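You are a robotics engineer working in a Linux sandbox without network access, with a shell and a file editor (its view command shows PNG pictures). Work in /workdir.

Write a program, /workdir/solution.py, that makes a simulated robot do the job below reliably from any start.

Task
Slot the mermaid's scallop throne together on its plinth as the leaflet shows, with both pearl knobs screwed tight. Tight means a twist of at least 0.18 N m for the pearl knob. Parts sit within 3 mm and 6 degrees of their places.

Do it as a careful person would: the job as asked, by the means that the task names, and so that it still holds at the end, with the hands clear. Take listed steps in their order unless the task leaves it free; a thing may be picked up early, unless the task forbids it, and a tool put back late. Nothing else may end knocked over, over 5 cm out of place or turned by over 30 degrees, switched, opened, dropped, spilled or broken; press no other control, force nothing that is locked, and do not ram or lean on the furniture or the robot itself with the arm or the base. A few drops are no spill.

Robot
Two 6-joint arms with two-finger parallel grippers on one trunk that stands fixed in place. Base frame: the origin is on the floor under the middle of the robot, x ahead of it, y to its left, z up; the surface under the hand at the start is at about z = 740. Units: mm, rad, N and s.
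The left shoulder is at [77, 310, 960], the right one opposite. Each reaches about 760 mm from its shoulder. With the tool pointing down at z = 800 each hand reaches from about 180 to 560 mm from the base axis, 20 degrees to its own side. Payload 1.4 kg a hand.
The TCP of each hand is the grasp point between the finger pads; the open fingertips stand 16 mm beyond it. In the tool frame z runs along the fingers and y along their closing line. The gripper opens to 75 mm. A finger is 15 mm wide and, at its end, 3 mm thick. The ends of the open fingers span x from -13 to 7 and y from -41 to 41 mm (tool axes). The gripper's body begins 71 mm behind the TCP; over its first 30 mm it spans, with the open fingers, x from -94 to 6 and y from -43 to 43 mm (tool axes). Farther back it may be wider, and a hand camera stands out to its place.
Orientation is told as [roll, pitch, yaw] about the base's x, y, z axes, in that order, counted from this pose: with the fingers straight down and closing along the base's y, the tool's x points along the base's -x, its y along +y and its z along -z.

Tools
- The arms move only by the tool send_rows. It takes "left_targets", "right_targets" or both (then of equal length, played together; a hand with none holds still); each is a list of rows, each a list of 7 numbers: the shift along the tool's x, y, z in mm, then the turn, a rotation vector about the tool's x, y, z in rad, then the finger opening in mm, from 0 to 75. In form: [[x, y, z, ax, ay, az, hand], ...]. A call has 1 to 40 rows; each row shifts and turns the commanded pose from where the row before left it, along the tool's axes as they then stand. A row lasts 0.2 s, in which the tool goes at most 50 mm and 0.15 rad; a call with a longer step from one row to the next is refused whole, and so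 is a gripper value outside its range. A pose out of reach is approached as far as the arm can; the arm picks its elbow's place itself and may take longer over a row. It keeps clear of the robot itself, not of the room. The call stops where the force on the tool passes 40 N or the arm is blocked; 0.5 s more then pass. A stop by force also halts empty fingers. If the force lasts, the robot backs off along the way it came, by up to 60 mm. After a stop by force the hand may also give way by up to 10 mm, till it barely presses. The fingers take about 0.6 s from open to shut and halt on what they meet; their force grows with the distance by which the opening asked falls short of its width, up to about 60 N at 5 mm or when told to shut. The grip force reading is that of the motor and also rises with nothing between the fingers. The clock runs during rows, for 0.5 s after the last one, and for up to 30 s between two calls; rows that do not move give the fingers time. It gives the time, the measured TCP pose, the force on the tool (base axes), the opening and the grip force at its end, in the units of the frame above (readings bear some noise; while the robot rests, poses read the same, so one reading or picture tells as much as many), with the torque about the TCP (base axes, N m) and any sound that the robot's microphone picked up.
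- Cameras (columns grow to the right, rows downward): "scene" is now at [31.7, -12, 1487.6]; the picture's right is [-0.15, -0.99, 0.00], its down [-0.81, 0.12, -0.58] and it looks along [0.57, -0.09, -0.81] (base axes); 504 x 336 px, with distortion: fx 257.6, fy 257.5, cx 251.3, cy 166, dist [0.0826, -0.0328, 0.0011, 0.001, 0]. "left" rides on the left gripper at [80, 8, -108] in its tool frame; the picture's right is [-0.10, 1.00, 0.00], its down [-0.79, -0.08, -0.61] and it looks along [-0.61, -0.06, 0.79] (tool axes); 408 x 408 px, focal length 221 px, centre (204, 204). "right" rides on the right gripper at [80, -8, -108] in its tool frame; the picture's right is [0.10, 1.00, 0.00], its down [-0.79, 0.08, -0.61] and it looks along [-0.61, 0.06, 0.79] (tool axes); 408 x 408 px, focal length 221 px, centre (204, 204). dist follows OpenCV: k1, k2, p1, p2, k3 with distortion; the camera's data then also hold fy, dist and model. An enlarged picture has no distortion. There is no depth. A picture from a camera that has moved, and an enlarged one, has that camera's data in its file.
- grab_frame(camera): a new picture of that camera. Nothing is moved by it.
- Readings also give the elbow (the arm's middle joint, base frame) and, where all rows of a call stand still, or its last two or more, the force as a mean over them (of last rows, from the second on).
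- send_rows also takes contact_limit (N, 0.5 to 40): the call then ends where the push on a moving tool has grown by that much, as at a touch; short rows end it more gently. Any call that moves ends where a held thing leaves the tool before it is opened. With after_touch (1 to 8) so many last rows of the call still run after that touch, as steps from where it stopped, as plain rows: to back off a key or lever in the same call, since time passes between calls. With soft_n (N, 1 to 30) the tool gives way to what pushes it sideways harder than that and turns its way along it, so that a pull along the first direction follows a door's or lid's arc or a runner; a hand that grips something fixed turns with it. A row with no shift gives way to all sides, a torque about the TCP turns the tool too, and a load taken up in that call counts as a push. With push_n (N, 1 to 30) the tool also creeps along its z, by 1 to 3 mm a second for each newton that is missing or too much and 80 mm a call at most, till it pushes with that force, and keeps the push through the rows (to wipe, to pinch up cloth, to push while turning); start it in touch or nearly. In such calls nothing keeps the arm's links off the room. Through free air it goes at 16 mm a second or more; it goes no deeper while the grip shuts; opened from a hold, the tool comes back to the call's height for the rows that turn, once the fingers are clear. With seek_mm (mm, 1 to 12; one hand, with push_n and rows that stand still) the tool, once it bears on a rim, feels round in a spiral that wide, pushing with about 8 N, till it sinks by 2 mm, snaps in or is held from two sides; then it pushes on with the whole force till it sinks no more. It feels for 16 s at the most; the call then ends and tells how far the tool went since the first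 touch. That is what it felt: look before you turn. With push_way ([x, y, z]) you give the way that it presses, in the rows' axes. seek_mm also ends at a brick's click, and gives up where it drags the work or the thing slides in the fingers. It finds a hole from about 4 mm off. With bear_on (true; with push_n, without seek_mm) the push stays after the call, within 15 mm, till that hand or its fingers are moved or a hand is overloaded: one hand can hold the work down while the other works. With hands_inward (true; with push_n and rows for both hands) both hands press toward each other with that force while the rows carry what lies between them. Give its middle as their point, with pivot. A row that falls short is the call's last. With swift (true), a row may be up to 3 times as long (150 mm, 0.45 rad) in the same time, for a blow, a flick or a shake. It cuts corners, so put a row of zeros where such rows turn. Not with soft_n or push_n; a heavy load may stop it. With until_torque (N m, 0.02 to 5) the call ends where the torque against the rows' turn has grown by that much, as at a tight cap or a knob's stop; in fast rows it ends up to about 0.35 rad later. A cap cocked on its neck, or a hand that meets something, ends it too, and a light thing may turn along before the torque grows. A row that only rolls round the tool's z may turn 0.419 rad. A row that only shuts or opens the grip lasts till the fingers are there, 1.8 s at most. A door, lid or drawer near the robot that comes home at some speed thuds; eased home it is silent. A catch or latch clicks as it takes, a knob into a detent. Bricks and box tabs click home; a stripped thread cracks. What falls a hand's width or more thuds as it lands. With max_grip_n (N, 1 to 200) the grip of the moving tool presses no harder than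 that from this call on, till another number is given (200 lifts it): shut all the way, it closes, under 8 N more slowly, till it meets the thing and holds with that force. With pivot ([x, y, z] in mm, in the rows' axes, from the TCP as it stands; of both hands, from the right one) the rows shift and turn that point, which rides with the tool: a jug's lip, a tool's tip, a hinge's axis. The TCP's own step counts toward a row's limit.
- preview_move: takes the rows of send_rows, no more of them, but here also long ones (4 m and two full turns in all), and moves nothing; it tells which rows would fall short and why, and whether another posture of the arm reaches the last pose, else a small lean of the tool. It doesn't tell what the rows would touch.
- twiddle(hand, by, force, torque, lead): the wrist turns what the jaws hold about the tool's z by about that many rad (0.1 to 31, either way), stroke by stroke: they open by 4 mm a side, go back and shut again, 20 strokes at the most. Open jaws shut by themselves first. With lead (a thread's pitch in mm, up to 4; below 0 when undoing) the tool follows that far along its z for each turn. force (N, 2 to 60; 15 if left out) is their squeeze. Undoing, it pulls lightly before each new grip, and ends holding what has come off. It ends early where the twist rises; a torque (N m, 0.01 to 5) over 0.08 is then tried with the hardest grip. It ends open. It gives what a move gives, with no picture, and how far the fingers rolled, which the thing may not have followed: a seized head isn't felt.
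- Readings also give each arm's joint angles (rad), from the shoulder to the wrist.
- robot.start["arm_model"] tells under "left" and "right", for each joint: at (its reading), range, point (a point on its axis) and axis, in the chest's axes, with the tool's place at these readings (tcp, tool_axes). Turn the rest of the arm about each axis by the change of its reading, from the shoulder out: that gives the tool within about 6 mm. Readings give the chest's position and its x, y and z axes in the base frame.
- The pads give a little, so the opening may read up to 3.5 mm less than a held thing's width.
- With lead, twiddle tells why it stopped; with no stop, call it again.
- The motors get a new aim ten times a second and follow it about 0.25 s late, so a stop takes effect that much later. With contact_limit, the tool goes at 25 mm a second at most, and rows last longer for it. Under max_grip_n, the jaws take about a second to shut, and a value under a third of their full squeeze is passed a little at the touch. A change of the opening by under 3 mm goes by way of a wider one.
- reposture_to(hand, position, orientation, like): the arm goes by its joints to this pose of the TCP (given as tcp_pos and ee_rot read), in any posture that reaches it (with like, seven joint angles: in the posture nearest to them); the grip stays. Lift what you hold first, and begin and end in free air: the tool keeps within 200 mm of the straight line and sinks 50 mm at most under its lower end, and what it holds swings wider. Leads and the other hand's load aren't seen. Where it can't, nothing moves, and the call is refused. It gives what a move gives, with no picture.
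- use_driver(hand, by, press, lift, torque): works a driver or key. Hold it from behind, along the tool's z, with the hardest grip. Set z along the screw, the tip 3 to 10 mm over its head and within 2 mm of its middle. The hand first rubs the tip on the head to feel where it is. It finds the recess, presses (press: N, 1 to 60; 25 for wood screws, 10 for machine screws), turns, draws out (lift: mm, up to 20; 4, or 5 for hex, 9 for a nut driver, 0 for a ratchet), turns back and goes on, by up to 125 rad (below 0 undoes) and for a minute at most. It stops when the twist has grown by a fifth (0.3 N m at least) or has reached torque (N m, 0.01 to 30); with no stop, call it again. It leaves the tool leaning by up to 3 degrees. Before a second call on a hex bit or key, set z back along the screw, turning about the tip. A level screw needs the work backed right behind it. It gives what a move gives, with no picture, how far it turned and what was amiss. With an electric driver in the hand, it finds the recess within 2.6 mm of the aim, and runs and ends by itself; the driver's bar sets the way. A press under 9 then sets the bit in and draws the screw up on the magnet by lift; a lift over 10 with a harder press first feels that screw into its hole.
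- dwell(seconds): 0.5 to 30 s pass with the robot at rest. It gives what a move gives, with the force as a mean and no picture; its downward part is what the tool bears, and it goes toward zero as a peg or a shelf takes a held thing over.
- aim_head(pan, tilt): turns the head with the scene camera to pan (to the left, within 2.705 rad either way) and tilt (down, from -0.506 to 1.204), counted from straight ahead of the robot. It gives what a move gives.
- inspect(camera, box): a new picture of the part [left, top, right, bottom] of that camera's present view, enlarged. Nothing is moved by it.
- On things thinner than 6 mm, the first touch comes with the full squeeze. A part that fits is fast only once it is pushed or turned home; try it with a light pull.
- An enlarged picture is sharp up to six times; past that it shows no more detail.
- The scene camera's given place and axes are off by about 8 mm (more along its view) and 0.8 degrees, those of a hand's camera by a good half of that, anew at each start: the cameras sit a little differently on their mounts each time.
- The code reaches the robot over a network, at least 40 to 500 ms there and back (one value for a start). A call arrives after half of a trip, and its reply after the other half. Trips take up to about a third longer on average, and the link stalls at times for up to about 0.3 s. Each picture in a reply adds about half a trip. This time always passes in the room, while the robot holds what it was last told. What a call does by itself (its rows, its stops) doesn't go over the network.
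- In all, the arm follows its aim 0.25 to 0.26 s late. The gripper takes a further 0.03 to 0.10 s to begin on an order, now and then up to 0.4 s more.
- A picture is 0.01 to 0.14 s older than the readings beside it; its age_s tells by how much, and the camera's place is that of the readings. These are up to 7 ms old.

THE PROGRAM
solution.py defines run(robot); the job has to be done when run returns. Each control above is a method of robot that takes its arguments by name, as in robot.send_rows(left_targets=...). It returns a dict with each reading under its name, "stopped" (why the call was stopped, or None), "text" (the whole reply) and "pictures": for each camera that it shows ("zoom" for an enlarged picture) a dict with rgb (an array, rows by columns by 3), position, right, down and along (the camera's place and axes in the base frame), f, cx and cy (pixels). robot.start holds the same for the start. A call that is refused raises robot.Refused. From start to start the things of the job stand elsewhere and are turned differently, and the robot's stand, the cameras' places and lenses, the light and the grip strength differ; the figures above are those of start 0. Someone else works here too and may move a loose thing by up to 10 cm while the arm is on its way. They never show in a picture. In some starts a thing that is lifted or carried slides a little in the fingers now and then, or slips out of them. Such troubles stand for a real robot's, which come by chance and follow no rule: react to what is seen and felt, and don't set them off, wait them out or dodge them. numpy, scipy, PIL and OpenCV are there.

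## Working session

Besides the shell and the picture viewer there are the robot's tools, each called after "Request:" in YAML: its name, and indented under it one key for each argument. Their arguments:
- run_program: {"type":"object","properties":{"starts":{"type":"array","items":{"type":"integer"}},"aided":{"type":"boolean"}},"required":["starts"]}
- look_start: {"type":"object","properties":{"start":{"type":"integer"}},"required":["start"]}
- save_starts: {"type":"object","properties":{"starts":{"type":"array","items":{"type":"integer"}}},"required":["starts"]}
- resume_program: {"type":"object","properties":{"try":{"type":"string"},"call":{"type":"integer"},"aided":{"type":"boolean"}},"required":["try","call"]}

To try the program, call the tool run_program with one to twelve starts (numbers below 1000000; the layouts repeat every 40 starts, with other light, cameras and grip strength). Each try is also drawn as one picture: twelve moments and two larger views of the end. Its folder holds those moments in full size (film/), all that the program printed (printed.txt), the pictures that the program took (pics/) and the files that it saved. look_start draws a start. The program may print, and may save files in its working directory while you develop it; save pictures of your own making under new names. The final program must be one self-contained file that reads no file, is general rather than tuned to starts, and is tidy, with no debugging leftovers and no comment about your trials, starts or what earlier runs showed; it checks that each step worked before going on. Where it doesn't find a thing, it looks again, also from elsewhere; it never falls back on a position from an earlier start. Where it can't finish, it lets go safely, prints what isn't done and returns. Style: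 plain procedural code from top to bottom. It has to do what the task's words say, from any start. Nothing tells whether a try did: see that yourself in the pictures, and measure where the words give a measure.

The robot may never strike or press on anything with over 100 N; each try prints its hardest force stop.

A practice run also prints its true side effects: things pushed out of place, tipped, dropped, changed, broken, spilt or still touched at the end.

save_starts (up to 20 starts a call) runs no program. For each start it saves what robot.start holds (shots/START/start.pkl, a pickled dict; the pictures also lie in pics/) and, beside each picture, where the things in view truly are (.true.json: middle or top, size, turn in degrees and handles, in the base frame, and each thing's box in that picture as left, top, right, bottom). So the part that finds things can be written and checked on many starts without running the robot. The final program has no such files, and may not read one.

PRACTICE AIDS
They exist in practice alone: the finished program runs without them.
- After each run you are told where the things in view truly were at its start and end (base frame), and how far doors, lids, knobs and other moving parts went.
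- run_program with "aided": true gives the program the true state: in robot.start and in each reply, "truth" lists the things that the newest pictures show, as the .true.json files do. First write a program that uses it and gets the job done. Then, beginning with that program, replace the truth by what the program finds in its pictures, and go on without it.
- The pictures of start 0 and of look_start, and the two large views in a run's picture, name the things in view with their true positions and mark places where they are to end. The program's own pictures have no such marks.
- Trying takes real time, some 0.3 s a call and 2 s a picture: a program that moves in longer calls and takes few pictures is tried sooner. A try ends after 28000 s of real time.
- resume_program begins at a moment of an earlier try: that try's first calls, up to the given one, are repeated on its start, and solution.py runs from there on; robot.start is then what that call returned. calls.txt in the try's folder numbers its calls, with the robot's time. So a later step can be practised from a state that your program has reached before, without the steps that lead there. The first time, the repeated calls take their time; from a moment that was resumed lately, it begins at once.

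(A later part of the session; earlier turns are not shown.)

```bash
cd /workdir && cat src/h_sight.py src/i_plan.py
```

```text
# ---------------------------------------------------------------- looking with the hands' cameras

FINGER_OUTLINE = ((-43.3, 39.3, -29.5), (-29.4, 38.6, -12.8), (-17.3, 37.8, .7), (-5.2, 37.8, 14.5), (1.7, 37.7, 14.4),
                  (5.5, 38.4, 15.8), (6, 40.6, 14.1), (5.7, 43, 1.8), (5.9, 45.3, -11.7), (6.3, 47.3, -17.7),
                  (6.3, 53.2, -31.5), (6.5, 60, -48.4))
DRIFT = (1.5, 1.5, 1.5, .45, .45, .45)  # how firmly a sighting is held to the tool's expected pose
FIRM_UP_TO = {'rib rack': 35}  # higher up, the ribs lean this way and that in their holes


def camera_mount(hand, picture):
    """Where a hand's camera sits on the tool, from its picture of the open fingers."""
    side = SIDES[hand]
    nominal = frame(79.6, -7.9 * side, -107.9, -37.75, 0, 90 - 5.6 * side)
    outlines = np.array(FINGER_OUTLINE[::-1]), np.array(FINGER_OUTLINE) * (1, -1, 1)
    edges = [edge(a, b, (1, 0, 0), (1, 0, 0), RIM, np.linalg.norm(a - b) / 4) for points in outlines
             for a, b in zip(points, points[1:])]
    view = make_view(picture['rgb'], nominal, picture['f'], picture['cx'], picture['cy'])
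    pose = locate([view], dict(edges=np.vstack(edges), planes=[]), np.eye(4), (8, 8, 8, .5, .5, .5), [[]],
                  12, (0,), (-12, -6, 0, 6, 12))[0]
    return inv(pose) @ nominal


def hand_view(hand, points, least=.3):
    return enlarged(hand, tool_pose(hand) @ ARMS[hand]['mount'], ARMS[hand]['lens'], points, least)


def spot(name, points):
    """Finds a board anew with the head camera, if the arms let enough of it show; returns the view."""
    view, form, hiding = head_view(points), whole(name), blockers(family(name))
    showing, at_best = (edge_pixels(view, seen_edges(view, form, place(name), blocking), place(name))[3].sum()
                        for blocking in (hiding, []))
    if showing > 60:
        pose, shares, _ = locate([view], form, place(name), ON_TABLE, [hiding], 14, (-3, 0, 3))
        if shares[0] > SURE:
            put(name, flat(pose), None)
        elif shares[0] < SURE * showing / at_best - .05:
            raise Trouble(f'the {name} is not where it was')
    return view


def sight(hand, names, points):
    """Finds boards with the hand's camera and learns from them where the hand truly is.

    Returns the view and whether it showed that clearly.
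    """
    view, tool, known = hand_view(hand, points), tool_pose(hand), bool(ARMS[hand]['sightings'])
    form = joined([(whole(name), inv(tool) @ place(name)) for name in names])
    firm = dict(form, edges=form['edges'][carry(tool, form['edges'][:, :3])[:, 2] < TABLE + FIRM_UP_TO.get(names[0], np.inf)])
    hiding = [blockers([member for name in names for member in family(name)])]
    searches = [(14, (-3, 0, 3), (-6, 0, 6)), (50, (-8, -4, 0, 4, 8), (-25, -12, 0, 12, 25))]
    for search in searches[not known:]:
        pose = locate([view], form, tool, DRIFT if known else FREE, hiding, *search)[0]
        edges = seen_edges(view, firm, pose, hiding[0])
        pose, shares, spread = refine([view], [edges], pose, tool, DRIFT if known else FREE, (4, 3, 2, 2, 2, 1.5, 1.5))
        if shares[0] > .5 and spread[:3].prod() < .5:
            view['pose'] = tool @ inv(pose) @ view['pose']
            learn_error(hand, view['pose'] @ inv(ARMS[hand]['mount']))
            return view, spread[:3].max() < .8
    return view, False


def study(hand, name, points):
    """The hand's and the head's view of a part of a board, which agree on where it is."""
    from_head = spot(name, points)
    from_hand, seen = sight(hand, [name], points)
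    if not seen:
        raise Trouble(f'the {hand} camera does not find the {name}')
    return [from_hand, from_head]


def remeasure(name, views, spread, reach=5):
    """Measures how a thing lies on its holder; tells whether the views bear it out."""
    pose, shares, _ = locate(views, form_of(name), place(name), spread, [blockers([name])] * len(views), reach)
    if shares.max() > .4:
        put(name, pose, THINGS[name]['on'])
    return shares.max() > .4


# The ways in which a thing may slide between the pads, in the tool's axes; a ball shows only the first of them.
SLIDES = np.array([frame(x, 0, z, pitch=pitch) for x, z, pitch in product(range(-8, 9), range(-8, 9), range(-12, 13))])
BALL_SLIDES = np.array([frame(x) for x in range(-8, 9)])


def in_hand(hand, name, views):
    """Measures how a thing lies in the fingers; returns the share of its edges that each view bears out."""
    tool, hiding = tool_pose(hand), blockers([name])
    slides, free = (BALL_SLIDES, np.array([1, 1, .02, .01, .01, .01])) if name in KNOBS else (SLIDES, np.ones(6))
    form = joined([(form_of(name), THINGS[name]['pose'])])
    edge_sets = [seen_edges(view, form, tool, hiding) for view in views]
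    counts = [len(edges) for edges in edge_sets]
    votes = sum(support(view, edges, tool @ slides) for view, edges in zip(views, edge_sets))
    pose, shares, _ = refine(views, edge_sets, tool, tool, free * (.7, .5, .7, .5, .7, .5))
    slid = tool @ slides[votes.argmax()]
    moved, moved_shares, _ = refine(views, edge_sets, slid, slid, free * (1.5, .5, 1.5, .5, 1.5, .5))
    if (moved_shares - shares) @ counts > .03 * sum(counts):
        pose, shares = moved, moved_shares
    put(name, pose @ THINGS[name]['pose'], hand)
    return shares


# ---------------------------------------------------------------- how things are held and where they go

PAD = 8.
RIBS = (('purple 1', 3), ('purple 2', -3), ('orange 1', 2), ('orange 2', -2), ('yellow 1', 1), ('yellow 2', -1), ('pink 1', 0))
IN_PLATE_RACK = {name: frame(0, y, 8) for name, y in zip(('rail 1', 'rail 2', 'panel 1', 'panel 2'), ROWS)}
IN_RIB_RACK = {name: frame(x, y, 22.3, pitch=2 * (name != 'pink 1')) for name, x, y in (
    ('purple 1', -75, -63), ('orange 2', -75, -21), ('pink 1', -75, 21), ('orange 1', -75, 63),
    ('yellow 2', 25, -63), ('purple 2', 25, 21), ('yellow 1', 25, 63))}
KNOBS = ('knob 1', 'knob 2')

# The places on the plinth, in the leaflet's order; a part fits each of its places in any of the ways listed.
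PLACES = {'panel 1': [frame(-45, 0, 10, yaw=yaw) for yaw in (90, -90)],
          'panel 2': [frame(45, 0, 10, yaw=yaw) for yaw in (90, -90)],
          'rail 1': [frame(0, 28, 50, yaw=yaw) for yaw in (0, 180)],
          'rail 2': [frame(0, -28, 50, yaw=yaw) for yaw in (0, 180)],
          'seat': [frame(z=80)],
          **{name: [frame(*post, 87, yaw=yaw) for yaw in range(0, 360, 20)] for name, post in zip(KNOBS, POSTS)},
          **{name: [frame(21 * k, 40, 103, yaw=yaw) for yaw, fits in ((0, k >= 0), (180, k <= 0)) if fits] for name, k in RIBS},
          'cushion': [frame(0, -8, 87, yaw=yaw) for yaw in (0, 180)]}


def pinches(x, y, z, tilts, yaws=(0, 180)):
    """Poses of the tool with the middle of its pads at a point."""
    return [frame(x, y, z, pitch=tilt, yaw=yaw) @ DOWN @ frame(z=-PAD) for tilt in tilts for yaw in yaws]


def tilt_of(pose):
    return np.degrees(np.arccos(np.clip(-np.array(pose)[..., 2, 2], -1, 1)))


GRIPS = dict(panel=pinches(0, 0, 59, range(-30, 31, 10)), rail=pinches(0, 0, 21, range(-30, 31, 10)),
             seat=pinches(0, 40, 18, range(-20, 21, 10)),
             knob=pinches(0, 0, 11.5, (0,), range(0, 360, 15)), cushion=pinches(0, 0, 13, (0, -15, 15)),
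             **{colour: pinches(x + 2 * np.sin(np.radians(lean)), 0, z + 2, range(-40, 41, 5))
                for colour, (x, z, _, _, lean) in HEADS.items()})
FAR_GRIPS = dict(knob=GRIPS['knob'] + pinches(0, 0, 13, (25, 15, -15, -25, -35), range(0, 360, 15)),
                 cushion=[grip for x in (0, -22, 22) for grip in pinches(x, 0, 13, (15, 0, -15, -25, -35, -45))])
HANDLES = {'yellow 2': pinches(13, 0, 48, range(-30, 31, 15)), 'pink 1': pinches(0, 0, 52, range(-30, 31, 15)),
           'rail 1': GRIPS['rail']}
THICKNESS = dict(seat=22, knob=26, cushion=54)
OPENINGS = dict(seat=44, knob=48, cushion=75)
FROM_ABOVE = [[frame(z=30)]]


def kind_of(name):
    return THINGS[name]['kind']


def later(name):
    return list(PLACES)[list(PLACES).index(name) + 1:]


def places_of(name):
    """A part's places on the plinth; those on the seat go by where the seat has come to lie."""
    if THINGS['seat']['on'] == 'plinth' and name in later(KNOBS[-1]):
        return [THINGS['seat']['pose'] @ inv(PLACES['seat'][0]) @ goal for goal in PLACES[name]]
    return PLACES[name]


def leaning(name, goal):
    """The cushion goes down with its front edge first, so that the fingers keep clear of the ribs."""
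    if name != 'cushion':
        return np.eye(4)
    front = -goal[1, 1]
    return frame(y=25 * front) @ frame(roll=-12 * front) @ frame(y=-25 * front)


def thickness(name):
    return THICKNESS.get(kind_of(name), 6)


def open_for(name):
    return OPENINGS.get(kind_of(name), 20)


def jaws_room(pose, opening, room):
    """How clear the gripper is at a pose and on its way down to it."""
    form = (claw if opening < 25 else gripper)(round(opening))
    return min(over_table(form, pose) + 3, *[clearance(form, frame(z=rise) @ pose, room, 8.) for rise in (0, 20, 45)])


def passages(name, goal):
    """For each way of fitting a part, the poses from its place that take the most of an arm's reach."""
    if name == 'cushion':
        return FROM_ABOVE
    return [[frame(z=20) @ stages[0][0], frame(z=15)] for _, stages in ways_in(name, goal)]


def reach_by(hand, poses, ways, grips):
    """The arm's leeway for each grip on a thing at each of the poses, by the best of the ways."""
    return np.max([np.min([reach(hand, np.array(poses)[:, None] @ step @ np.array(grips)) for step in way], 0) for way in ways], 0)


def best_grip(name, grips, goals, start=None, room=None, hands=SIDES, ways=None):
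    """The merit, hand, grip and goal that give the most reach and room at a thing's place and at one of its goals."""
    start, room = place(name) if start is None else start, room or obstacles(family(name))
    options = []
    for hand in hands:
        near = reach_by(hand, [start], FROM_ABOVE, grips)[0]
        for goal, ways_there in zip(goals, ways or [FROM_ABOVE] * len(goals)):
            far = np.minimum(near, reach_by(hand, [goal], ways_there, grips)[0])
            options += [(min(spare, 35) + .02 * spare - tilt_of(grip) ** 2 / 110, hand, grip, goal)
                        for spare, grip in zip(far, grips) if spare > 6]
    best = None
    for merit, hand, grip, goal in sorted(options, key=lambda option: -option[0]):
        if best and merit < best[0]:
            break
        gaps = [jaws_room(start @ grip, open_for(name), room)]
        if gaps[0] > 1:
            gaps.append(jaws_room(goal @ grip, thickness(name) + 7, room))
        merit -= 3 * sum(6 - min(room_left, 6) for room_left in gaps)
        if min(gaps) > 1 and (not best or merit > best[0]):
            best = merit, hand, grip, goal
    return best


def fitters(name, plinth, room):
    """The hands that may fit a part; a knob needs a wrist with room to turn at its place."""
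    return [hand for hand in SIDES if name not in KNOBS or stroke_of(hand, name, plinth, room)[0] >= 40]


def final_grip(name, start, plinth, room):
    """The best grip for taking a part from start to its place."""
    goals = [plinth @ goal @ leaning(name, goal) for goal in places_of(name)]
    return best_grip(name, GRIPS[kind_of(name)], goals, start, room, fitters(name, plinth, room),
                     [passages(name, goal) for goal in places_of(name)])


# ---------------------------------------------------------------- where to build

@lru_cache
def ground_plan(kind):
    """The corners and the sides of a shape as seen from above."""
    hull = ConvexHull(np.vstack(SHAPES[kind]['solids'])[:, :2])
    return np.c_[hull.points[hull.vertices], np.zeros(len(hull.vertices)), np.ones(len(hull.vertices))].T, hull.equations


def apart(name, poses, other_name, other_pose):
    """The gap on the table between a thing at each of the poses and another thing."""
    (corners, sides), (other_corners, other_sides) = ground_plan(kind_of(name)), ground_plan(kind_of(other_name))
    poses = inv(other_pose) @ np.array(poses)
    return np.maximum((other_sides @ (poses @ corners)[..., (0, 1, 3), :]).min(-1).max(-1),
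                      (sides @ (np.linalg.inv(poses) @ other_corners)[..., (0, 1, 3), :]).min(-1).max(-1))


def beyond_table(name, poses):
    return (ROBOT['table'] @ (np.array(poses) @ ground_plan(kind_of(name))[0])[..., (0, 1, 3), :]).max((-1, -2))


def on_table(*skip):
    return [name for name, thing in THINGS.items() if thing['on'] is None and name not in skip]


def slide_path(start, goal, count=6, bend=1):
    """A board's poses from start to goal; it goes sideways and turns near the robot (bend 1) or far from it (-1)."""
    (x, y), turn = (goal - start)[:2, 3], wrap(heading(goal) - heading(start))
    shares = np.arange(1, count + 1) / count
    early, late = 1 - (1 - shares) ** 1.45, shares ** 1.45
    ahead, aside = (early, late) if x * bend < 0 else (late, early)
    return [frame(x * a, y * b) @ start @ frame(yaw=turn * b) for a, b in zip(ahead, aside)]


def tow_path(start, goal, post, count):
    """The plinth's poses while one post is led to its place.

    The plinth trails behind the post, and the pads' friction can turn it only a little more or less than that.
    """
    pin, poses = frame(*post), [start]
    for wanted in slide_path(start @ pin, goal @ pin, count):
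        now = poses[-1] @ pin
        x, y = (inv(now) @ wanted)[:2, 3]
        trail, hold = np.degrees((post[0] * y - post[1] * x, 28 * np.hypot(x, y))) / 20000
        turn = np.clip(wrap(heading(goal) - heading(now)), trail - hold, trail + hold)
        poses.append(frame(*wanted[:3, 3], yaw=heading(now) + turn) @ inv(pin))
    return poses[1:]


def path_of(name, goal, bend=1):
    """A board's poses on its way to a goal; the plinth is towed by its posts in turn."""
    if name != 'plinth':
        return slide_path(place(name), goal, bend=bend)
    poses = [place(name)]
    for post, count in zip(POSTS * 2, (4, 2, 1)):
        poses += tow_path(poses[-1], goal, post, count)
    return poses[1:]


def cramp(name, paths, others):
    """By how many mm a board's paths come too near to other things, given with their poses."""
    worst = np.zeros(len(paths))
    for other_name, pose in others:
        wanted = np.minimum(apart(name, place(name), other_name, pose) + np.linspace(-3, 12, paths.shape[1]), 18)
        worst = np.maximum(worst, (wanted - apart(name, paths, other_name, pose)).max(-1))
    return worst


def ease(hand, poses, grips, ways=FROM_ABOVE):
    """How comfortable each grip is on a thing at each of the poses."""
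    return (np.minimum(reach_by(hand, poses, ways, grips), 40) - tilt_of(grips) ** 2 / 110).astype(np.float32)


def merits(plinths, racks, names):
    """For each pair of places of the plinth and the rib rack, the comfort of the steps, mainly of the hardest."""
    steps = []
    for name in names:
        grips, best = GRIPS[kind_of(name)], np.full((len(plinths), len(racks)), -999, np.float32)
        if name in IN_RIB_RACK:
            room = [obstacle(form_of(rib), place(rib)) for rib in later(name) if rib in IN_RIB_RACK]
        else:
            room = obstacles([*BOARDS, *PLACES])
        if kind_of(name) not in FAR_GRIPS:
            grips = [grip for grip in grips if jaws_room(place(name) @ grip, open_for(name), room) > 2] or grips
        for hand in SIDES:
            there = np.max([ease(hand, plinths @ goal @ leaning(name, goal), grips, passages(name, goal))
                            for goal in PLACES[name][:2]], 0)
            if name in IN_RIB_RACK:
                here = ease(hand, racks @ IN_RIB_RACK[name], grips)
            else:
                here = ease(hand, [place(name)], grips) + (999 if kind_of(name) in FAR_GRIPS else 10)
            for k in range(len(grips)):
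                np.maximum(best, np.minimum(there[:, k, None], here[:, k]), out=best)
        steps.append(best)
    hardest = np.min(steps, 0)
    return hardest - 1.5 * (14 - hardest).clip(0) + np.mean(steps, 0) - 40


def choices(name, goals, fixed, bend=1):
    """Those of a board's goals that lie on the table and have a way to them, their paths and their costs."""
    start = place(name)
    goals = np.array([start, *goals])
    goals = goals[beyond_table(name, goals) < max(30, beyond_table(name, start) + 1)]
    paths = np.array([path_of(name, goal, bend) for goal in goals])
    costs = 2 * cramp(name, paths, [(other_name, place(other_name)) for other_name in fixed])
    costs += np.minimum(2 * cramp(name, paths, [('cushion', place('cushion'))]), 12)
    costs[0] = -4
    costs += .15 * beyond_table(name, goals).clip(0) + np.array([gap(start, goal) for goal in goals]) @ (.03, .16)
    return goals[costs < 40], paths[costs < 40], costs[costs < 40]


def homes():
    """Places of the rib rack that count as its first one."""
    return np.array([frame(x, y) @ ROBOT['rack home'] @ frame(yaw=turn) for x in range(-36, 1, 12)
                     for y in range(-24, 37, 12) for turn in range(-24, 25, 8) if np.hypot(x, y) < 39])


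def home_costs(racks):
    """How far from home each place of the rib rack is, and how awkward it is to take the last rib there."""
    away = np.array([gap(ROBOT['rack home'], rack) for rack in racks])
    last = racks @ IN_RIB_RACK['pink 1']
    easy = np.max([ease(hand, last, GRIPS['pink']).max(1) for hand in SIDES], 0)
    return 25 - easy.clip(None, 25) + away @ (.2, .2) + 999 * (away > (40, 25)).any(1)


def plan_places():
    """Where to draw the rib rack and then the plinth, so that the arms reach all that they have to."""
    x, y, yaw = *place('rib rack')[:2, 3], heading(place('rib rack'))
    fixed = on_table('rib rack', 'plinth', 'cushion', *KNOBS)
    racks, _, rack_costs = choices('rib rack', [frame(x - near, y + left, TABLE, yaw=yaw + turn) for near in range(15, 196, 15)
                                                for left in range(-150, 76, 15) for turn in range(-24, 37, 12)], fixed + ['plinth'])
    plinths, paths, costs = choices('plinth', [frame(x, y, TABLE, yaw=yaw) for x in range(290, 480, 12)
                                               for y in range(-240, 60, 12) for yaw in range(-110, -9, 10)], fixed)
    costs += np.min([cost + 2 * (20 - apart('plinth', plinths, 'rib rack', home)).clip(0)
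                     for home, cost in zip(homes(), home_costs(homes()))], 0)
    costs += [.22 * max(0, heading(plinth) + 55) for plinth in plinths]  # the head should see the ribs' faces
    score = merits(paths[:, -1], racks, PLACES) - costs[:, None] - rack_costs
    best = -np.inf, None, None
    for k in np.argsort(-score.max(0)):
        better = np.nonzero(score[:, k] > best[0])[0]
        if len(better):
            total = score[better, k] - 2 * cramp('plinth', paths[better], [('rib rack', racks[k])])
            best = max(best, (total.max(), plinths[better[total.argmax()]], racks[k]), key=lambda plan: plan[0])
    return best[1:]


def rib_merit(name, rack):
    """The merit of a rib's best grip when it's its turn, with the rack at a pose."""
    plinth, waiting = place('plinth'), family('rib rack')
    parts = [(form_of(rib), plinth @ places_of(rib)[0] if name in later(rib) else rack @ THINGS[rib]['pose'])
             for rib in waiting[1:] if rib != name]
    room = obstacles(waiting) + [obstacle(*part) for part in parts + [(form_of('rib rack'), rack)]]
    return (final_grip(name, rack @ THINGS[name]['pose'], plinth, room) or [-99])[0]


def rack_move(names, goals, more_costs=lambda racks: 0):
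    """The best of these places of the rib rack for fitting the named ribs, and the bend of the way to it."""
    options = {}
    for bend in (1, -1):
        racks, _, costs = choices('rib rack', goals, on_table('rib rack', 'cushion'), bend)
        costs += more_costs(racks) - merits(place('plinth')[None], racks, names)[0].clip(None, 0) / 2
        for cost, rack in zip(costs, racks):
            if cost < options.get(rack.tobytes(), [np.inf])[0]:
                options[rack.tobytes()] = cost, rack, bend
    best = np.inf, None, None
    for cost, rack, bend in sorted(options.values(), key=lambda option: option[0])[:120]:
        for name in names:
            if cost < best[0]:
                cost += max(0, 15 - rib_merit(name, rack))
        if cost < best[0]:
            best = cost, rack, bend
    return best[1:]


def nearer_plate_rack():
    """Where the plate rack should stand: where it does, or a little nearer if its last panel is hard to reach."""
    goals = [frame(x, y) @ place('plate rack') @ frame(yaw=turn) for x in (-24, -36) for y in (-12, 0, 12) for turn in (-10, 0, 10)]
    goals, _, costs = choices('plate rack', goals, on_table('plate rack', 'cushion'))
    easy = ease('right', goals @ IN_PLATE_RACK['panel 2'], pinches(0, 0, 59, (-10, 0, 10))).max(1)
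    return goals[(easy.clip(None, 20) - costs).argmax()]
```

```bash
cd /workdir && cat src/j_handle.py src/k_fit.py
```

```text
# ---------------------------------------------------------------- taking things up and moving them about the table

PLAY = np.array([8, 8, 0, 0, 0, .12])


def approach(hand, name, grip_pose, opening=None):
    """Brings the open fingers round a thing, which is found anew from just above."""
    holder = THINGS[name]['on']
    park(other(hand))
    ARMS[hand]['opening'] = opening or open_for(name)
    rise = np.vstack(form_of(name)['solids'])[:, 2].max() - grip_pose[2, 3] + 42
    travel_over(hand, place(name) @ grip_pose, rise)
    if holder:
        remeasure(name, study(hand, holder, surround(holder, 10)), (3, .5, .3, 2, 2, 1))
    elif name in BOARDS:
        study(hand, name, surround(name, 15))
    else:
        seen = sight(hand, loose_boards(), surround(name, 250))[1]
        spread = NEAR_TABLE if name == 'cushion' else (30, 30, 0 if seen else 6, 0, 0, 0)
        if not remeasure(name, [hand_view(hand, surround(name, 25))], spread, 18):
            ROBOT['empty spots'].append(place(name))
            raise Trouble(f'the {name} is not where it was')
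    pose = place(name) @ grip_pose
    glide(hand, frame(z=rise - 22) @ pose)
    settle(hand, frame(z=rise - 26) @ pose, 2.5, 2)
    glide(hand, pose, 6)
    settle(hand, pose)
    if gap(tool_pose(hand), pose)[0] > 5:
        raise Trouble(f'the fingers do not get round the {name}')


def holds(hand, name):
    return -4 < width(hand) - thickness(name) < 2.5


def take(hand, name, grip_pose):
    """Grips a thing and lifts it clear of its holder."""
    approach(hand, name, grip_pose)
    holder, sag = THINGS[name]['on'], lag(hand)
    grip(hand, 0)
    if not holds(hand, name):
        raise Trouble(f'the grip on the {name} failed')
    slid = to_step(inv(tool_pose(hand)) @ place(name) @ grip_pose) * (1, 0, 1, 0, 1, 0)
    THINGS[name].update(on=hand, pose=from_step(slid) @ inv(grip_pose))
    if holder:
        draw_out(hand, name, holder, sag)
    else:
        lift(hand, 32, 5)


def draw_out(hand, name, rack, sag):
    """Sets a gripped part upright in its rack and draws it out; a part that jams would take the rack along."""
    square = heading(place(rack)) + 90 * round((heading(place(name)) - heading(place(rack))) / 90)
    upright, held = frame(*place(name)[:3, 3], yaw=square), inv(tool_pose(hand)) @ place(rack)
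    for _ in range(3):
        bring(hand, name, upright, sag=sag)
        wiggle(hand, name, upright, (0, 0, 0), sag, 3, rise=36)
        if place(name)[2, 3] > upright[2, 3] + 27:
            return
        view, hiding = hand_view(hand, surround(rack, 10)), [blockers(family(rack))]
        stayed, followed = (locate([view], whole(rack), pose, (2, 2, 2, 3, 3, 3), hiding, 5)[1][0]
                            for pose in (place(rack), tool_pose(hand) @ held))
        if followed < stayed + .05:
            return
    bring(hand, name, upright, sag=sag)
    let_go(hand, name, rack, sag)
    raise Trouble(f'the {name} sticks in the {rack}')


def bring(hand, name, pose, stride=6., force=(0, 0, 0), point=(0, 0, 0), sag=None):
    """Aims to bring a held thing to a pose, and to press there with a force (N, base axes) at a point of it."""
    aim = nudged(as_read(hand, pose @ inv(THINGS[name]['pose'])), lag(hand) if sag is None else sag)
    play(hand, line(ARMS[hand]['aim'], pressing(hand, aim, np.array(force), carry(pose, point)), stride))
    if not holds(hand, name):
        raise Trouble(f'the {name} has slipped out of the fingers')


def tilted(point, to, roll=0., pitch=0., yaw=0.):
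    """A part's pose, from its place, that is turned and has a point of it at another."""
    return frame(*to, roll, pitch, yaw) @ frame(*-np.array(point, float))


def wiggle(hand, name, pose, point, sag, rounds, push=0., rise=0.):
    """Rocks a part a little about a point, while pressing it down or drawing it up."""
    aims, count = [], 6 * rounds
    for k, angle in enumerate(np.arange(count + 1) * np.pi / 3):
        size = min(1, (count - k) / 3)
        rocked = pose @ tilted(point, point, size * np.sin(angle), size * np.cos(angle), .8 * size * np.sin(angle / 2))
        aim = nudged(as_read(hand, frame(z=rise * k / count) @ rocked @ inv(THINGS[name]['pose'])), sag)
        aim = pressing(hand, aim, -push * min(1, (k + 2) / 6) * UP, carry(pose, point))
        aims += line((aims or [ARMS[hand]['aim']])[-1], aim, 10)
    play(hand, aims)


def draw_off(hand, opening):
    grip(hand, opening)
    lift(hand, 45)


def let_go(hand, name, holder, sag):
    """Unloads the arm, opens the fingers a little and draws them up off the thing."""
    bring(hand, name, place(name), sag=sag)
    put(name, place(name), holder)
    draw_off(hand, thickness(name) + (12 if name == 'cushion' else 8))


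def drag(name, path_to, handle, grips):
    """Slides a board by a handle, a thing that stands in it or the board's own post; path_to gives so many poses of its way."""
    end = path_to(6)[-1]
    option = best_grip(handle, grips, [end @ inv(place(name)) @ place(handle)], room=obstacles([handle]))
    if not option:
        raise Trouble(f'no hand can draw the {name}')
    _, hand, grip_pose, _ = option
    approach(hand, handle, grip_pose)
    sag = lag(hand)
    grip(hand, 0)
    if not holds(hand, handle):
        raise Trouble(f'the grip on the {handle} failed')
    held = inv(place(name)) @ tool_pose(hand)
    tools = [pose @ held for pose in [place(name)] + path_to(int(max(np.array(gap(place(name), end)) / (8, 2.5))) + 2)]
    pull, aims = 7. if name == 'plinth' else 2.5, []
    for k, (before, tool) in enumerate(zip(tools, tools[1:])):
        way = (tool - before)[:3, 3]
        force = pull * min(1, (k + 1) / 3) * way / np.linalg.norm(way)
        aims += line((aims or [ARMS[hand]['aim']])[-1], pressing(hand, nudged(as_read(hand, tool), sag), force, tool[:3, 3]), 20)
    play(hand, aims)
    for _ in range(2):
        shift(hand, between(tool_pose(hand), tools[-1]) * (.8, .8, 0, 0, 0, .8), 5)
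    relax(hand)
    put(name, flat(tool_pose(hand) @ inv(held)), None)
    grip(hand, open_for(handle))
    lift(hand, 85, 8)
    park(hand)
    find_board(name)


def find_board(name):
    """Finds a board in full view that may have shifted and turned a good deal."""
    view, hiding, start = head_view(surround(name, 50)), [blockers(family(name))], place(name)
    fits = [locate([view], whole(name), start @ frame(yaw=turn), ON_TABLE, hiding, 45, (-3, 0, 3)) for turn in range(-27, 28, 9)]
    pose, shares, _ = max(fits, key=lambda fit: fit[1][0])
    if shares[0] < SURE:
        raise Trouble(f'the {name} is not where it should be')
    put(name, flat(pose), None)


def draw_rack(name, goal, handle, slack=(10, 6), bend=1):
    """Draws a rack to within slack (mm, degrees) of a goal; each pull goes on by the handle's play."""
    play_left = between(place(name), goal).clip(-PLAY, PLAY) * .7
    for _ in range(3):
        if (np.array(gap(place(name), goal)) < slack).all():
            return
        target = nudged(goal, play_left)
        drag(name, lambda count: slide_path(place(name), target, count, bend), handle, HANDLES[handle])
        play_left = between(place(name), target).clip(-PLAY, PLAY)
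    if (np.array(gap(place(name), goal)) > 2 * np.array(slack)).any():
        raise Trouble(f'the {name} does not follow')


def draw_plinth(goal):
    """Tows the plinth to a goal, by its posts in turn; the fingers twist on the post the way that it has to turn."""
    for post in POSTS * 2:
        pin = frame(*post)
        if gap(place('plinth') @ pin, goal @ pin)[0] > 18:
            twist = np.clip(wrap(heading(goal) - heading(tow_path(place('plinth'), goal, post, 6)[-1])), -12, 12)
            drag('plinth', lambda count: [pose @ pin @ frame(yaw=twist * (k + 1) / count) @ inv(pin)
                                          for k, pose in enumerate(tow_path(place('plinth'), goal, post, count))],
                 'plinth', pinches(*post, 56, (0, -15, -25, -35), range(0, 360, 15)))


def outlook(name, plinth, rack):
    """The obstacles as they will stand when it is a loose thing's turn."""
    earlier = [part for part in PLACES if name in later(part)]
    moved = [(form_of('plinth'), plinth)] + [(form_of(part), plinth @ PLACES[part][0]) for part in earlier]
    moved.append((form_of('rib rack'), place('rib rack')) if name == 'cushion' else (whole('rib rack'), rack))
    return obstacles([*earlier, name, 'plinth', *family('rib rack')]) + [obstacle(*part) for part in moved]


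def lies_well(name, pose, plinth, room):
    option = final_grip(name, pose, plinth, room)
    return bool(option) and option[0] > 10


def free_spots(name, others, *teams):
    """Places on the table clear of the others, the best first: roomy, near, and in reach of a hand from each team."""
    spots = np.array([frame(x, y, TABLE) for x in range(220, 600, 20) for y in range(-460, 420, 20)])
    spots = spots[beyond_table(name, spots) < -15]
    gaps = np.min([apart(name, spots, *thing) for thing in others], 0).clip(None, 60)
    spare = np.min([np.max([reach(hand, spots @ GRIPS['knob'][0]) for hand in team or SIDES], 0) for team in teams], 0)
    order = np.argsort(.04 * np.linalg.norm((spots - place(name))[:, :3, 3], axis=1) - gaps - spare.clip(None, 40))
    return spots[order[gaps[order] > 12]]


def stow(name, plinth, rack):
    """If need be, moves a loose thing out of the boards' ways, or to where a hand can take it up upright at its turn."""
    start, now, then = place(name), obstacles([name]), outlook(name, plinth, rack)
    swept = [(board, pose) for board, goal in (('plinth', plinth), ('rib rack', rack))
             for pose in path_of(board, goal) if gap(place(board), goal)[0] > 1]
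    in_the_way = any(apart(name, start, board, pose) < min(apart(name, start, board, place(board)) - 4, 14) for board, pose in swept)
    if not in_the_way and lies_well(name, start, plinth, then):
        return
    grips = np.array([grip for grip in FAR_GRIPS[kind_of(name)] if jaws_room(start @ grip, open_for(name), now) > 1]).reshape(-1, 4, 4)
    movers = [hand for hand in SIDES if len(grips) and reach_by(hand, [start], FROM_ABOVE, grips).max() > 6]
    others = swept + [(thing, place(thing)) for thing in on_table(name)] + [('rib rack', ROBOT['rack home'])]
    option, weighed = None, 0
    for free in free_spots(name, others, movers, fitters(name, plinth, then)) if movers else ():
        goals = [free @ frame(yaw=heading(start) + turn) for turn in (0, 30, -30, 60, -60, 90, -90)]
        goals = [goal for goal in goals if beyond_table(name, goal) < -10 and min(apart(name, goal, *thing) for thing in others) > 18]
        move = best_grip(name, grips, goals, room=now, hands=movers)
        if move and lies_well(name, move[3], plinth, then):
            option = move
            break
        option, weighed = option or (in_the_way and move), weighed + bool(move)
        if weighed > 40:
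            break
    if option:
        _, hand, grip_pose, THINGS[name]['spot'] = option
        take(hand, name, grip_pose)
        set_down(hand, name)


def set_down(hand, name):
    goal = THINGS[name]['spot']
    travel_over(hand, goal @ inv(THINGS[name]['pose']), 35)
    sight(hand, loose_boards(), carry(goal, block(-250, 250, -250, 250, 0, 50)))
    bring(hand, name, frame(z=10) @ goal)
    sag = lag(hand)
    bring(hand, name, goal, 3, (0, 0, -2.5), sag=sag)
    let_go(hand, name, None, sag)
    put(name, flat(place(name)), None)
    THINGS[name]['spot'] = None


# ---------------------------------------------------------------- fitting the parts
# The joints are too soft and sticky to hit a slot outright. So a part goes in tilted: its lowest corner lands in the
# opening, is pushed against the opening's sides, and only then is the part set upright and pressed home.

def gauge(hand, name, goal):
    """Measures a held part against the plinth and what stands on it."""
    solids = np.vstack(form_of(name)['solids'])
    box = block(*np.c_[np.minimum(solids.min(0) - 15, (-70, -55, 0)), np.maximum(solids.max(0) + 10, (70, 55, 0))].ravel())
    points = np.vstack([carry(pose, box) for pose in (place(name), place('plinth') @ goal)])
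    from_head = spot('plinth', points)
    from_hand, seen = sight(hand, ['plinth'], points)
    if in_hand(hand, name, [from_hand, from_head] if seen else [from_hand]).max() < .35:
        raise Trouble(f'the {name} is not seen in the fingers')
    if not seen:
        pose, shares, _ = locate([from_head], form_of(name), place(name), (2, 2, 1.5, .7, .7, .7), [blockers([name])], 8)
        if shares[0] > .5:
            learn_error(hand, pose @ inv(THINGS[name]['pose']))


def stage(pose, force, allowed=None, stride=3.):
    """A pose for a part, the force at its leading point, the miss that is allowed there, and the mm a row."""
    return pose, force, allowed, stride


def corner_stages(half, foot, depth, pitch, push, x, y):
    """For a foot that goes into a closed slot, with its corner at the signs x and y first."""
    point, corner = (half * x, 3 * y, foot), np.array([(half + .4) * x, 3.4 * y, foot + depth])

    def pose(along, across, z, share=1.):
        return tilted(point, corner - (along * x, across * y, -z), -8 * y * share, pitch * x * share)

    return point, [stage(pose(4.5, 3.4, 0), (0, 0, -2)), stage(pose(4.5, 0, -1), (0, 2.5 * y, -2), 5),
                   stage(pose(0, 0, -4), (push * x, 1.2 * y, -2), 5), stage(pose(0, 0, -7, 0), (x, y, -3), 4)]


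def rail_stages(x, y):
    """For a rail, which drops into the panels' notches and is slid to and fro, tail down, till its own notches catch.

    The panels lean along with it at first, so each slide has to go well beyond the rail's place.
    """
    point = (0, 3 * y, 0)
    slides = [stage(tilted(point, (12 * way, 3 * y, z), 0, -pitch * x), (push * way, 0, -3.5), None, 2.)
              for way, z, pitch in ((x, 16, 6), (-x, 11, 4), (x, 11, 3.5)) for push in (1, 2.5, 4)]
    return point, [stage(tilted(point, (-2 * x, 0, 30), -8 * y), (0, 0, -3)),
                   stage(tilted(point, (-2 * x, 3.4 * y, 29), -8 * y), (0, 2 * y, -3), 12),
                   stage(tilted(point, (-2 * x, 3 * y, 18), 0, -6 * x), (0, 0, -2), 9),
                   *slides, stage(tilted(point, (0, 3 * y, 4)), (0, 0, -2), 8)]


def seat_stages(x):
    """For the seat, whose holes catch on the front of the posts' tips."""
    point, rise = (0, POSTS[0][1], 0), POST_TOP - 80
    return point, [stage(tilted(point, (0, point[1] - 3, rise), 8), (0, 0, -2)),
                   stage(tilted(point, (0, point[1], rise - 1), 8), (.8 * x, 2.5, -2), 5),
                   stage(tilted(point, (0, point[1], rise - 3), 6), (-.8 * x, 2, -2), 5),
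                   stage(tilted(point, (0, point[1], rise - 8)), (0, .5, -2), 4)]


def knob_stages(x):
    """For a knob, whose bore catches on the side of the post's tip."""
    point, rise = (0, 0, 0), POST_TOP - 87
    return point, [stage(tilted(point, (-4 * x, 0, rise + .5), 0, -10 * x), (0, 0, -2)),
                   stage(tilted(point, (x, 0, rise - 1), 0, -10 * x), (2 * x, 0, -2), 9),
                   stage(tilted(point, (0, 0, rise - 4)), (.5 * x, 0, -3), 3.5)]


def ways_in(name, goal):
    """The ways to fit a part: each a leading point of it and a list of stages."""
    kind, signs = kind_of(name), list(product((-1, 1), (-1, 1)))
    if kind == 'panel':
        return [corner_stages(45, 0, 10, 3, 3, x, y) for x, y in signs]
    if kind == 'rail':
        return [rail_stages(x, -np.sign(goal[1, 3] * goal[1, 1])) for x in (-1, 1)]
    if kind in ('seat', 'knob'):
        return [(seat_stages if kind == 'seat' else knob_stages)(x) for x in (-1, 1)]
    return [corner_stages(6, -TENON, TENON, 5, 2, x, y) for x, y in signs if x < 0 or kind == 'pink']


def comfort(hand, name, goal, way, room):
    tools = [place('plinth') @ goal @ pose @ inv(THINGS[name]['pose']) for pose, *_ in way[1]]
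    return (min(reach(hand, [frame(z=15) @ tool for tool in tools]).min(), 30)
            + 4 * min(clearance(claw(6), tool, room, 6.) for tool in tools))


def miss_of(name, goal):
    """The shift (mm) and the turn (degrees) of a part from its place."""
    step = to_step(inv(place('plinth') @ goal) @ place(name))
    return step[:3], np.degrees(step[3:])


def press_home(hand, name, goal, sag):
    """Presses a part that has entered all the way down; tells whether it got there."""
    wiggle(hand, name, place('plinth') @ goal, (0, 0, -TENON * (name in IN_RIB_RACK)), sag, 2, push=6)
    if miss_of(name, goal)[0][2] > 4:
        return False
    gauge(hand, name, goal)
    x, y, z = miss_of(name, goal)[0]
    return max(abs(x), abs(y)) < 3 and -7 < z < 2.5


def insert(hand, name, goal, finish):
    """Works a held part into its place, trying one way after the other; returns the arm's sag there."""
    room = obstacles([name])
    ways = sorted(ways_in(name, goal), key=lambda way: -comfort(hand, name, goal, way, room))
    best = comfort(hand, name, goal, ways[0], room)
    ways = [way for way in ways if comfort(hand, name, goal, way, room) > best - 15]
    travel_over(hand, place('plinth') @ goal @ ways[0][1][0][0] @ inv(THINGS[name]['pose']), 32)
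    gauge(hand, name, goal)
    for point, stages in (ways * 6)[:6]:
        bring(hand, name, frame(z=18) @ place('plinth') @ goal @ stages[0][0])
        bring(hand, name, frame(z=9) @ place('plinth') @ goal @ stages[0][0])
        gauge(hand, name, goal)
        home = place('plinth') @ goal
        for rise in (5, 3.5):
            bring(hand, name, frame(z=rise) @ home @ stages[0][0])
        sag = lag(hand)
        for pose, force, allowed, stride in stages:
            x, y, z = carry(inv(home) @ place(name), point) - carry(pose, point)
            if z > -3 and (allowed or x * force[0] <= 0):
                bring(hand, name, home @ pose, stride, home[:3, :3] @ force, point, sag)
                x, y, z = carry(inv(home) @ place(name), point) - carry(pose, point)
                if allowed and max(abs(x), abs(y), z - 1) > allowed:
                    break
        else:
            if finish(hand, name, goal, sag):
                return sag
        bring(hand, name, place(name), sag=sag)
        shift(hand, (0, 0, 12 + (stages[0][0] - inv(home) @ place(name))[2, 3]), 4)
    raise Trouble(f'the {name} does not go in')


def measure_place(hand, name, goal):
    """How far (mm, degrees) a part that has been let go is from its place; a hand over it may help to see that."""
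    put(name, place('plinth') @ goal, None)
    points = surround(name, 45)
    views = [spot('plinth', points)]
    if hand:
        from_hand, seen = sight(hand, ['plinth'], points)
        views = [from_hand] * seen + views
    put(name, place('plinth') @ goal, 'plinth')
    if not (remeasure(name, views, (9, 9, .5, .5, .5, 6), 12) if name == 'cushion' else remeasure(name, views, (2,) * 6)):
        raise Trouble(f'the {name} is not seen in its place')
    return np.linalg.norm(miss_of(name, goal), axis=1)


def check_place(hand, name, goal):
    if (measure_place(hand, name, goal) > (2.6, 5.5)).any():
        raise Trouble(f'the {name} is not quite in its place')
```

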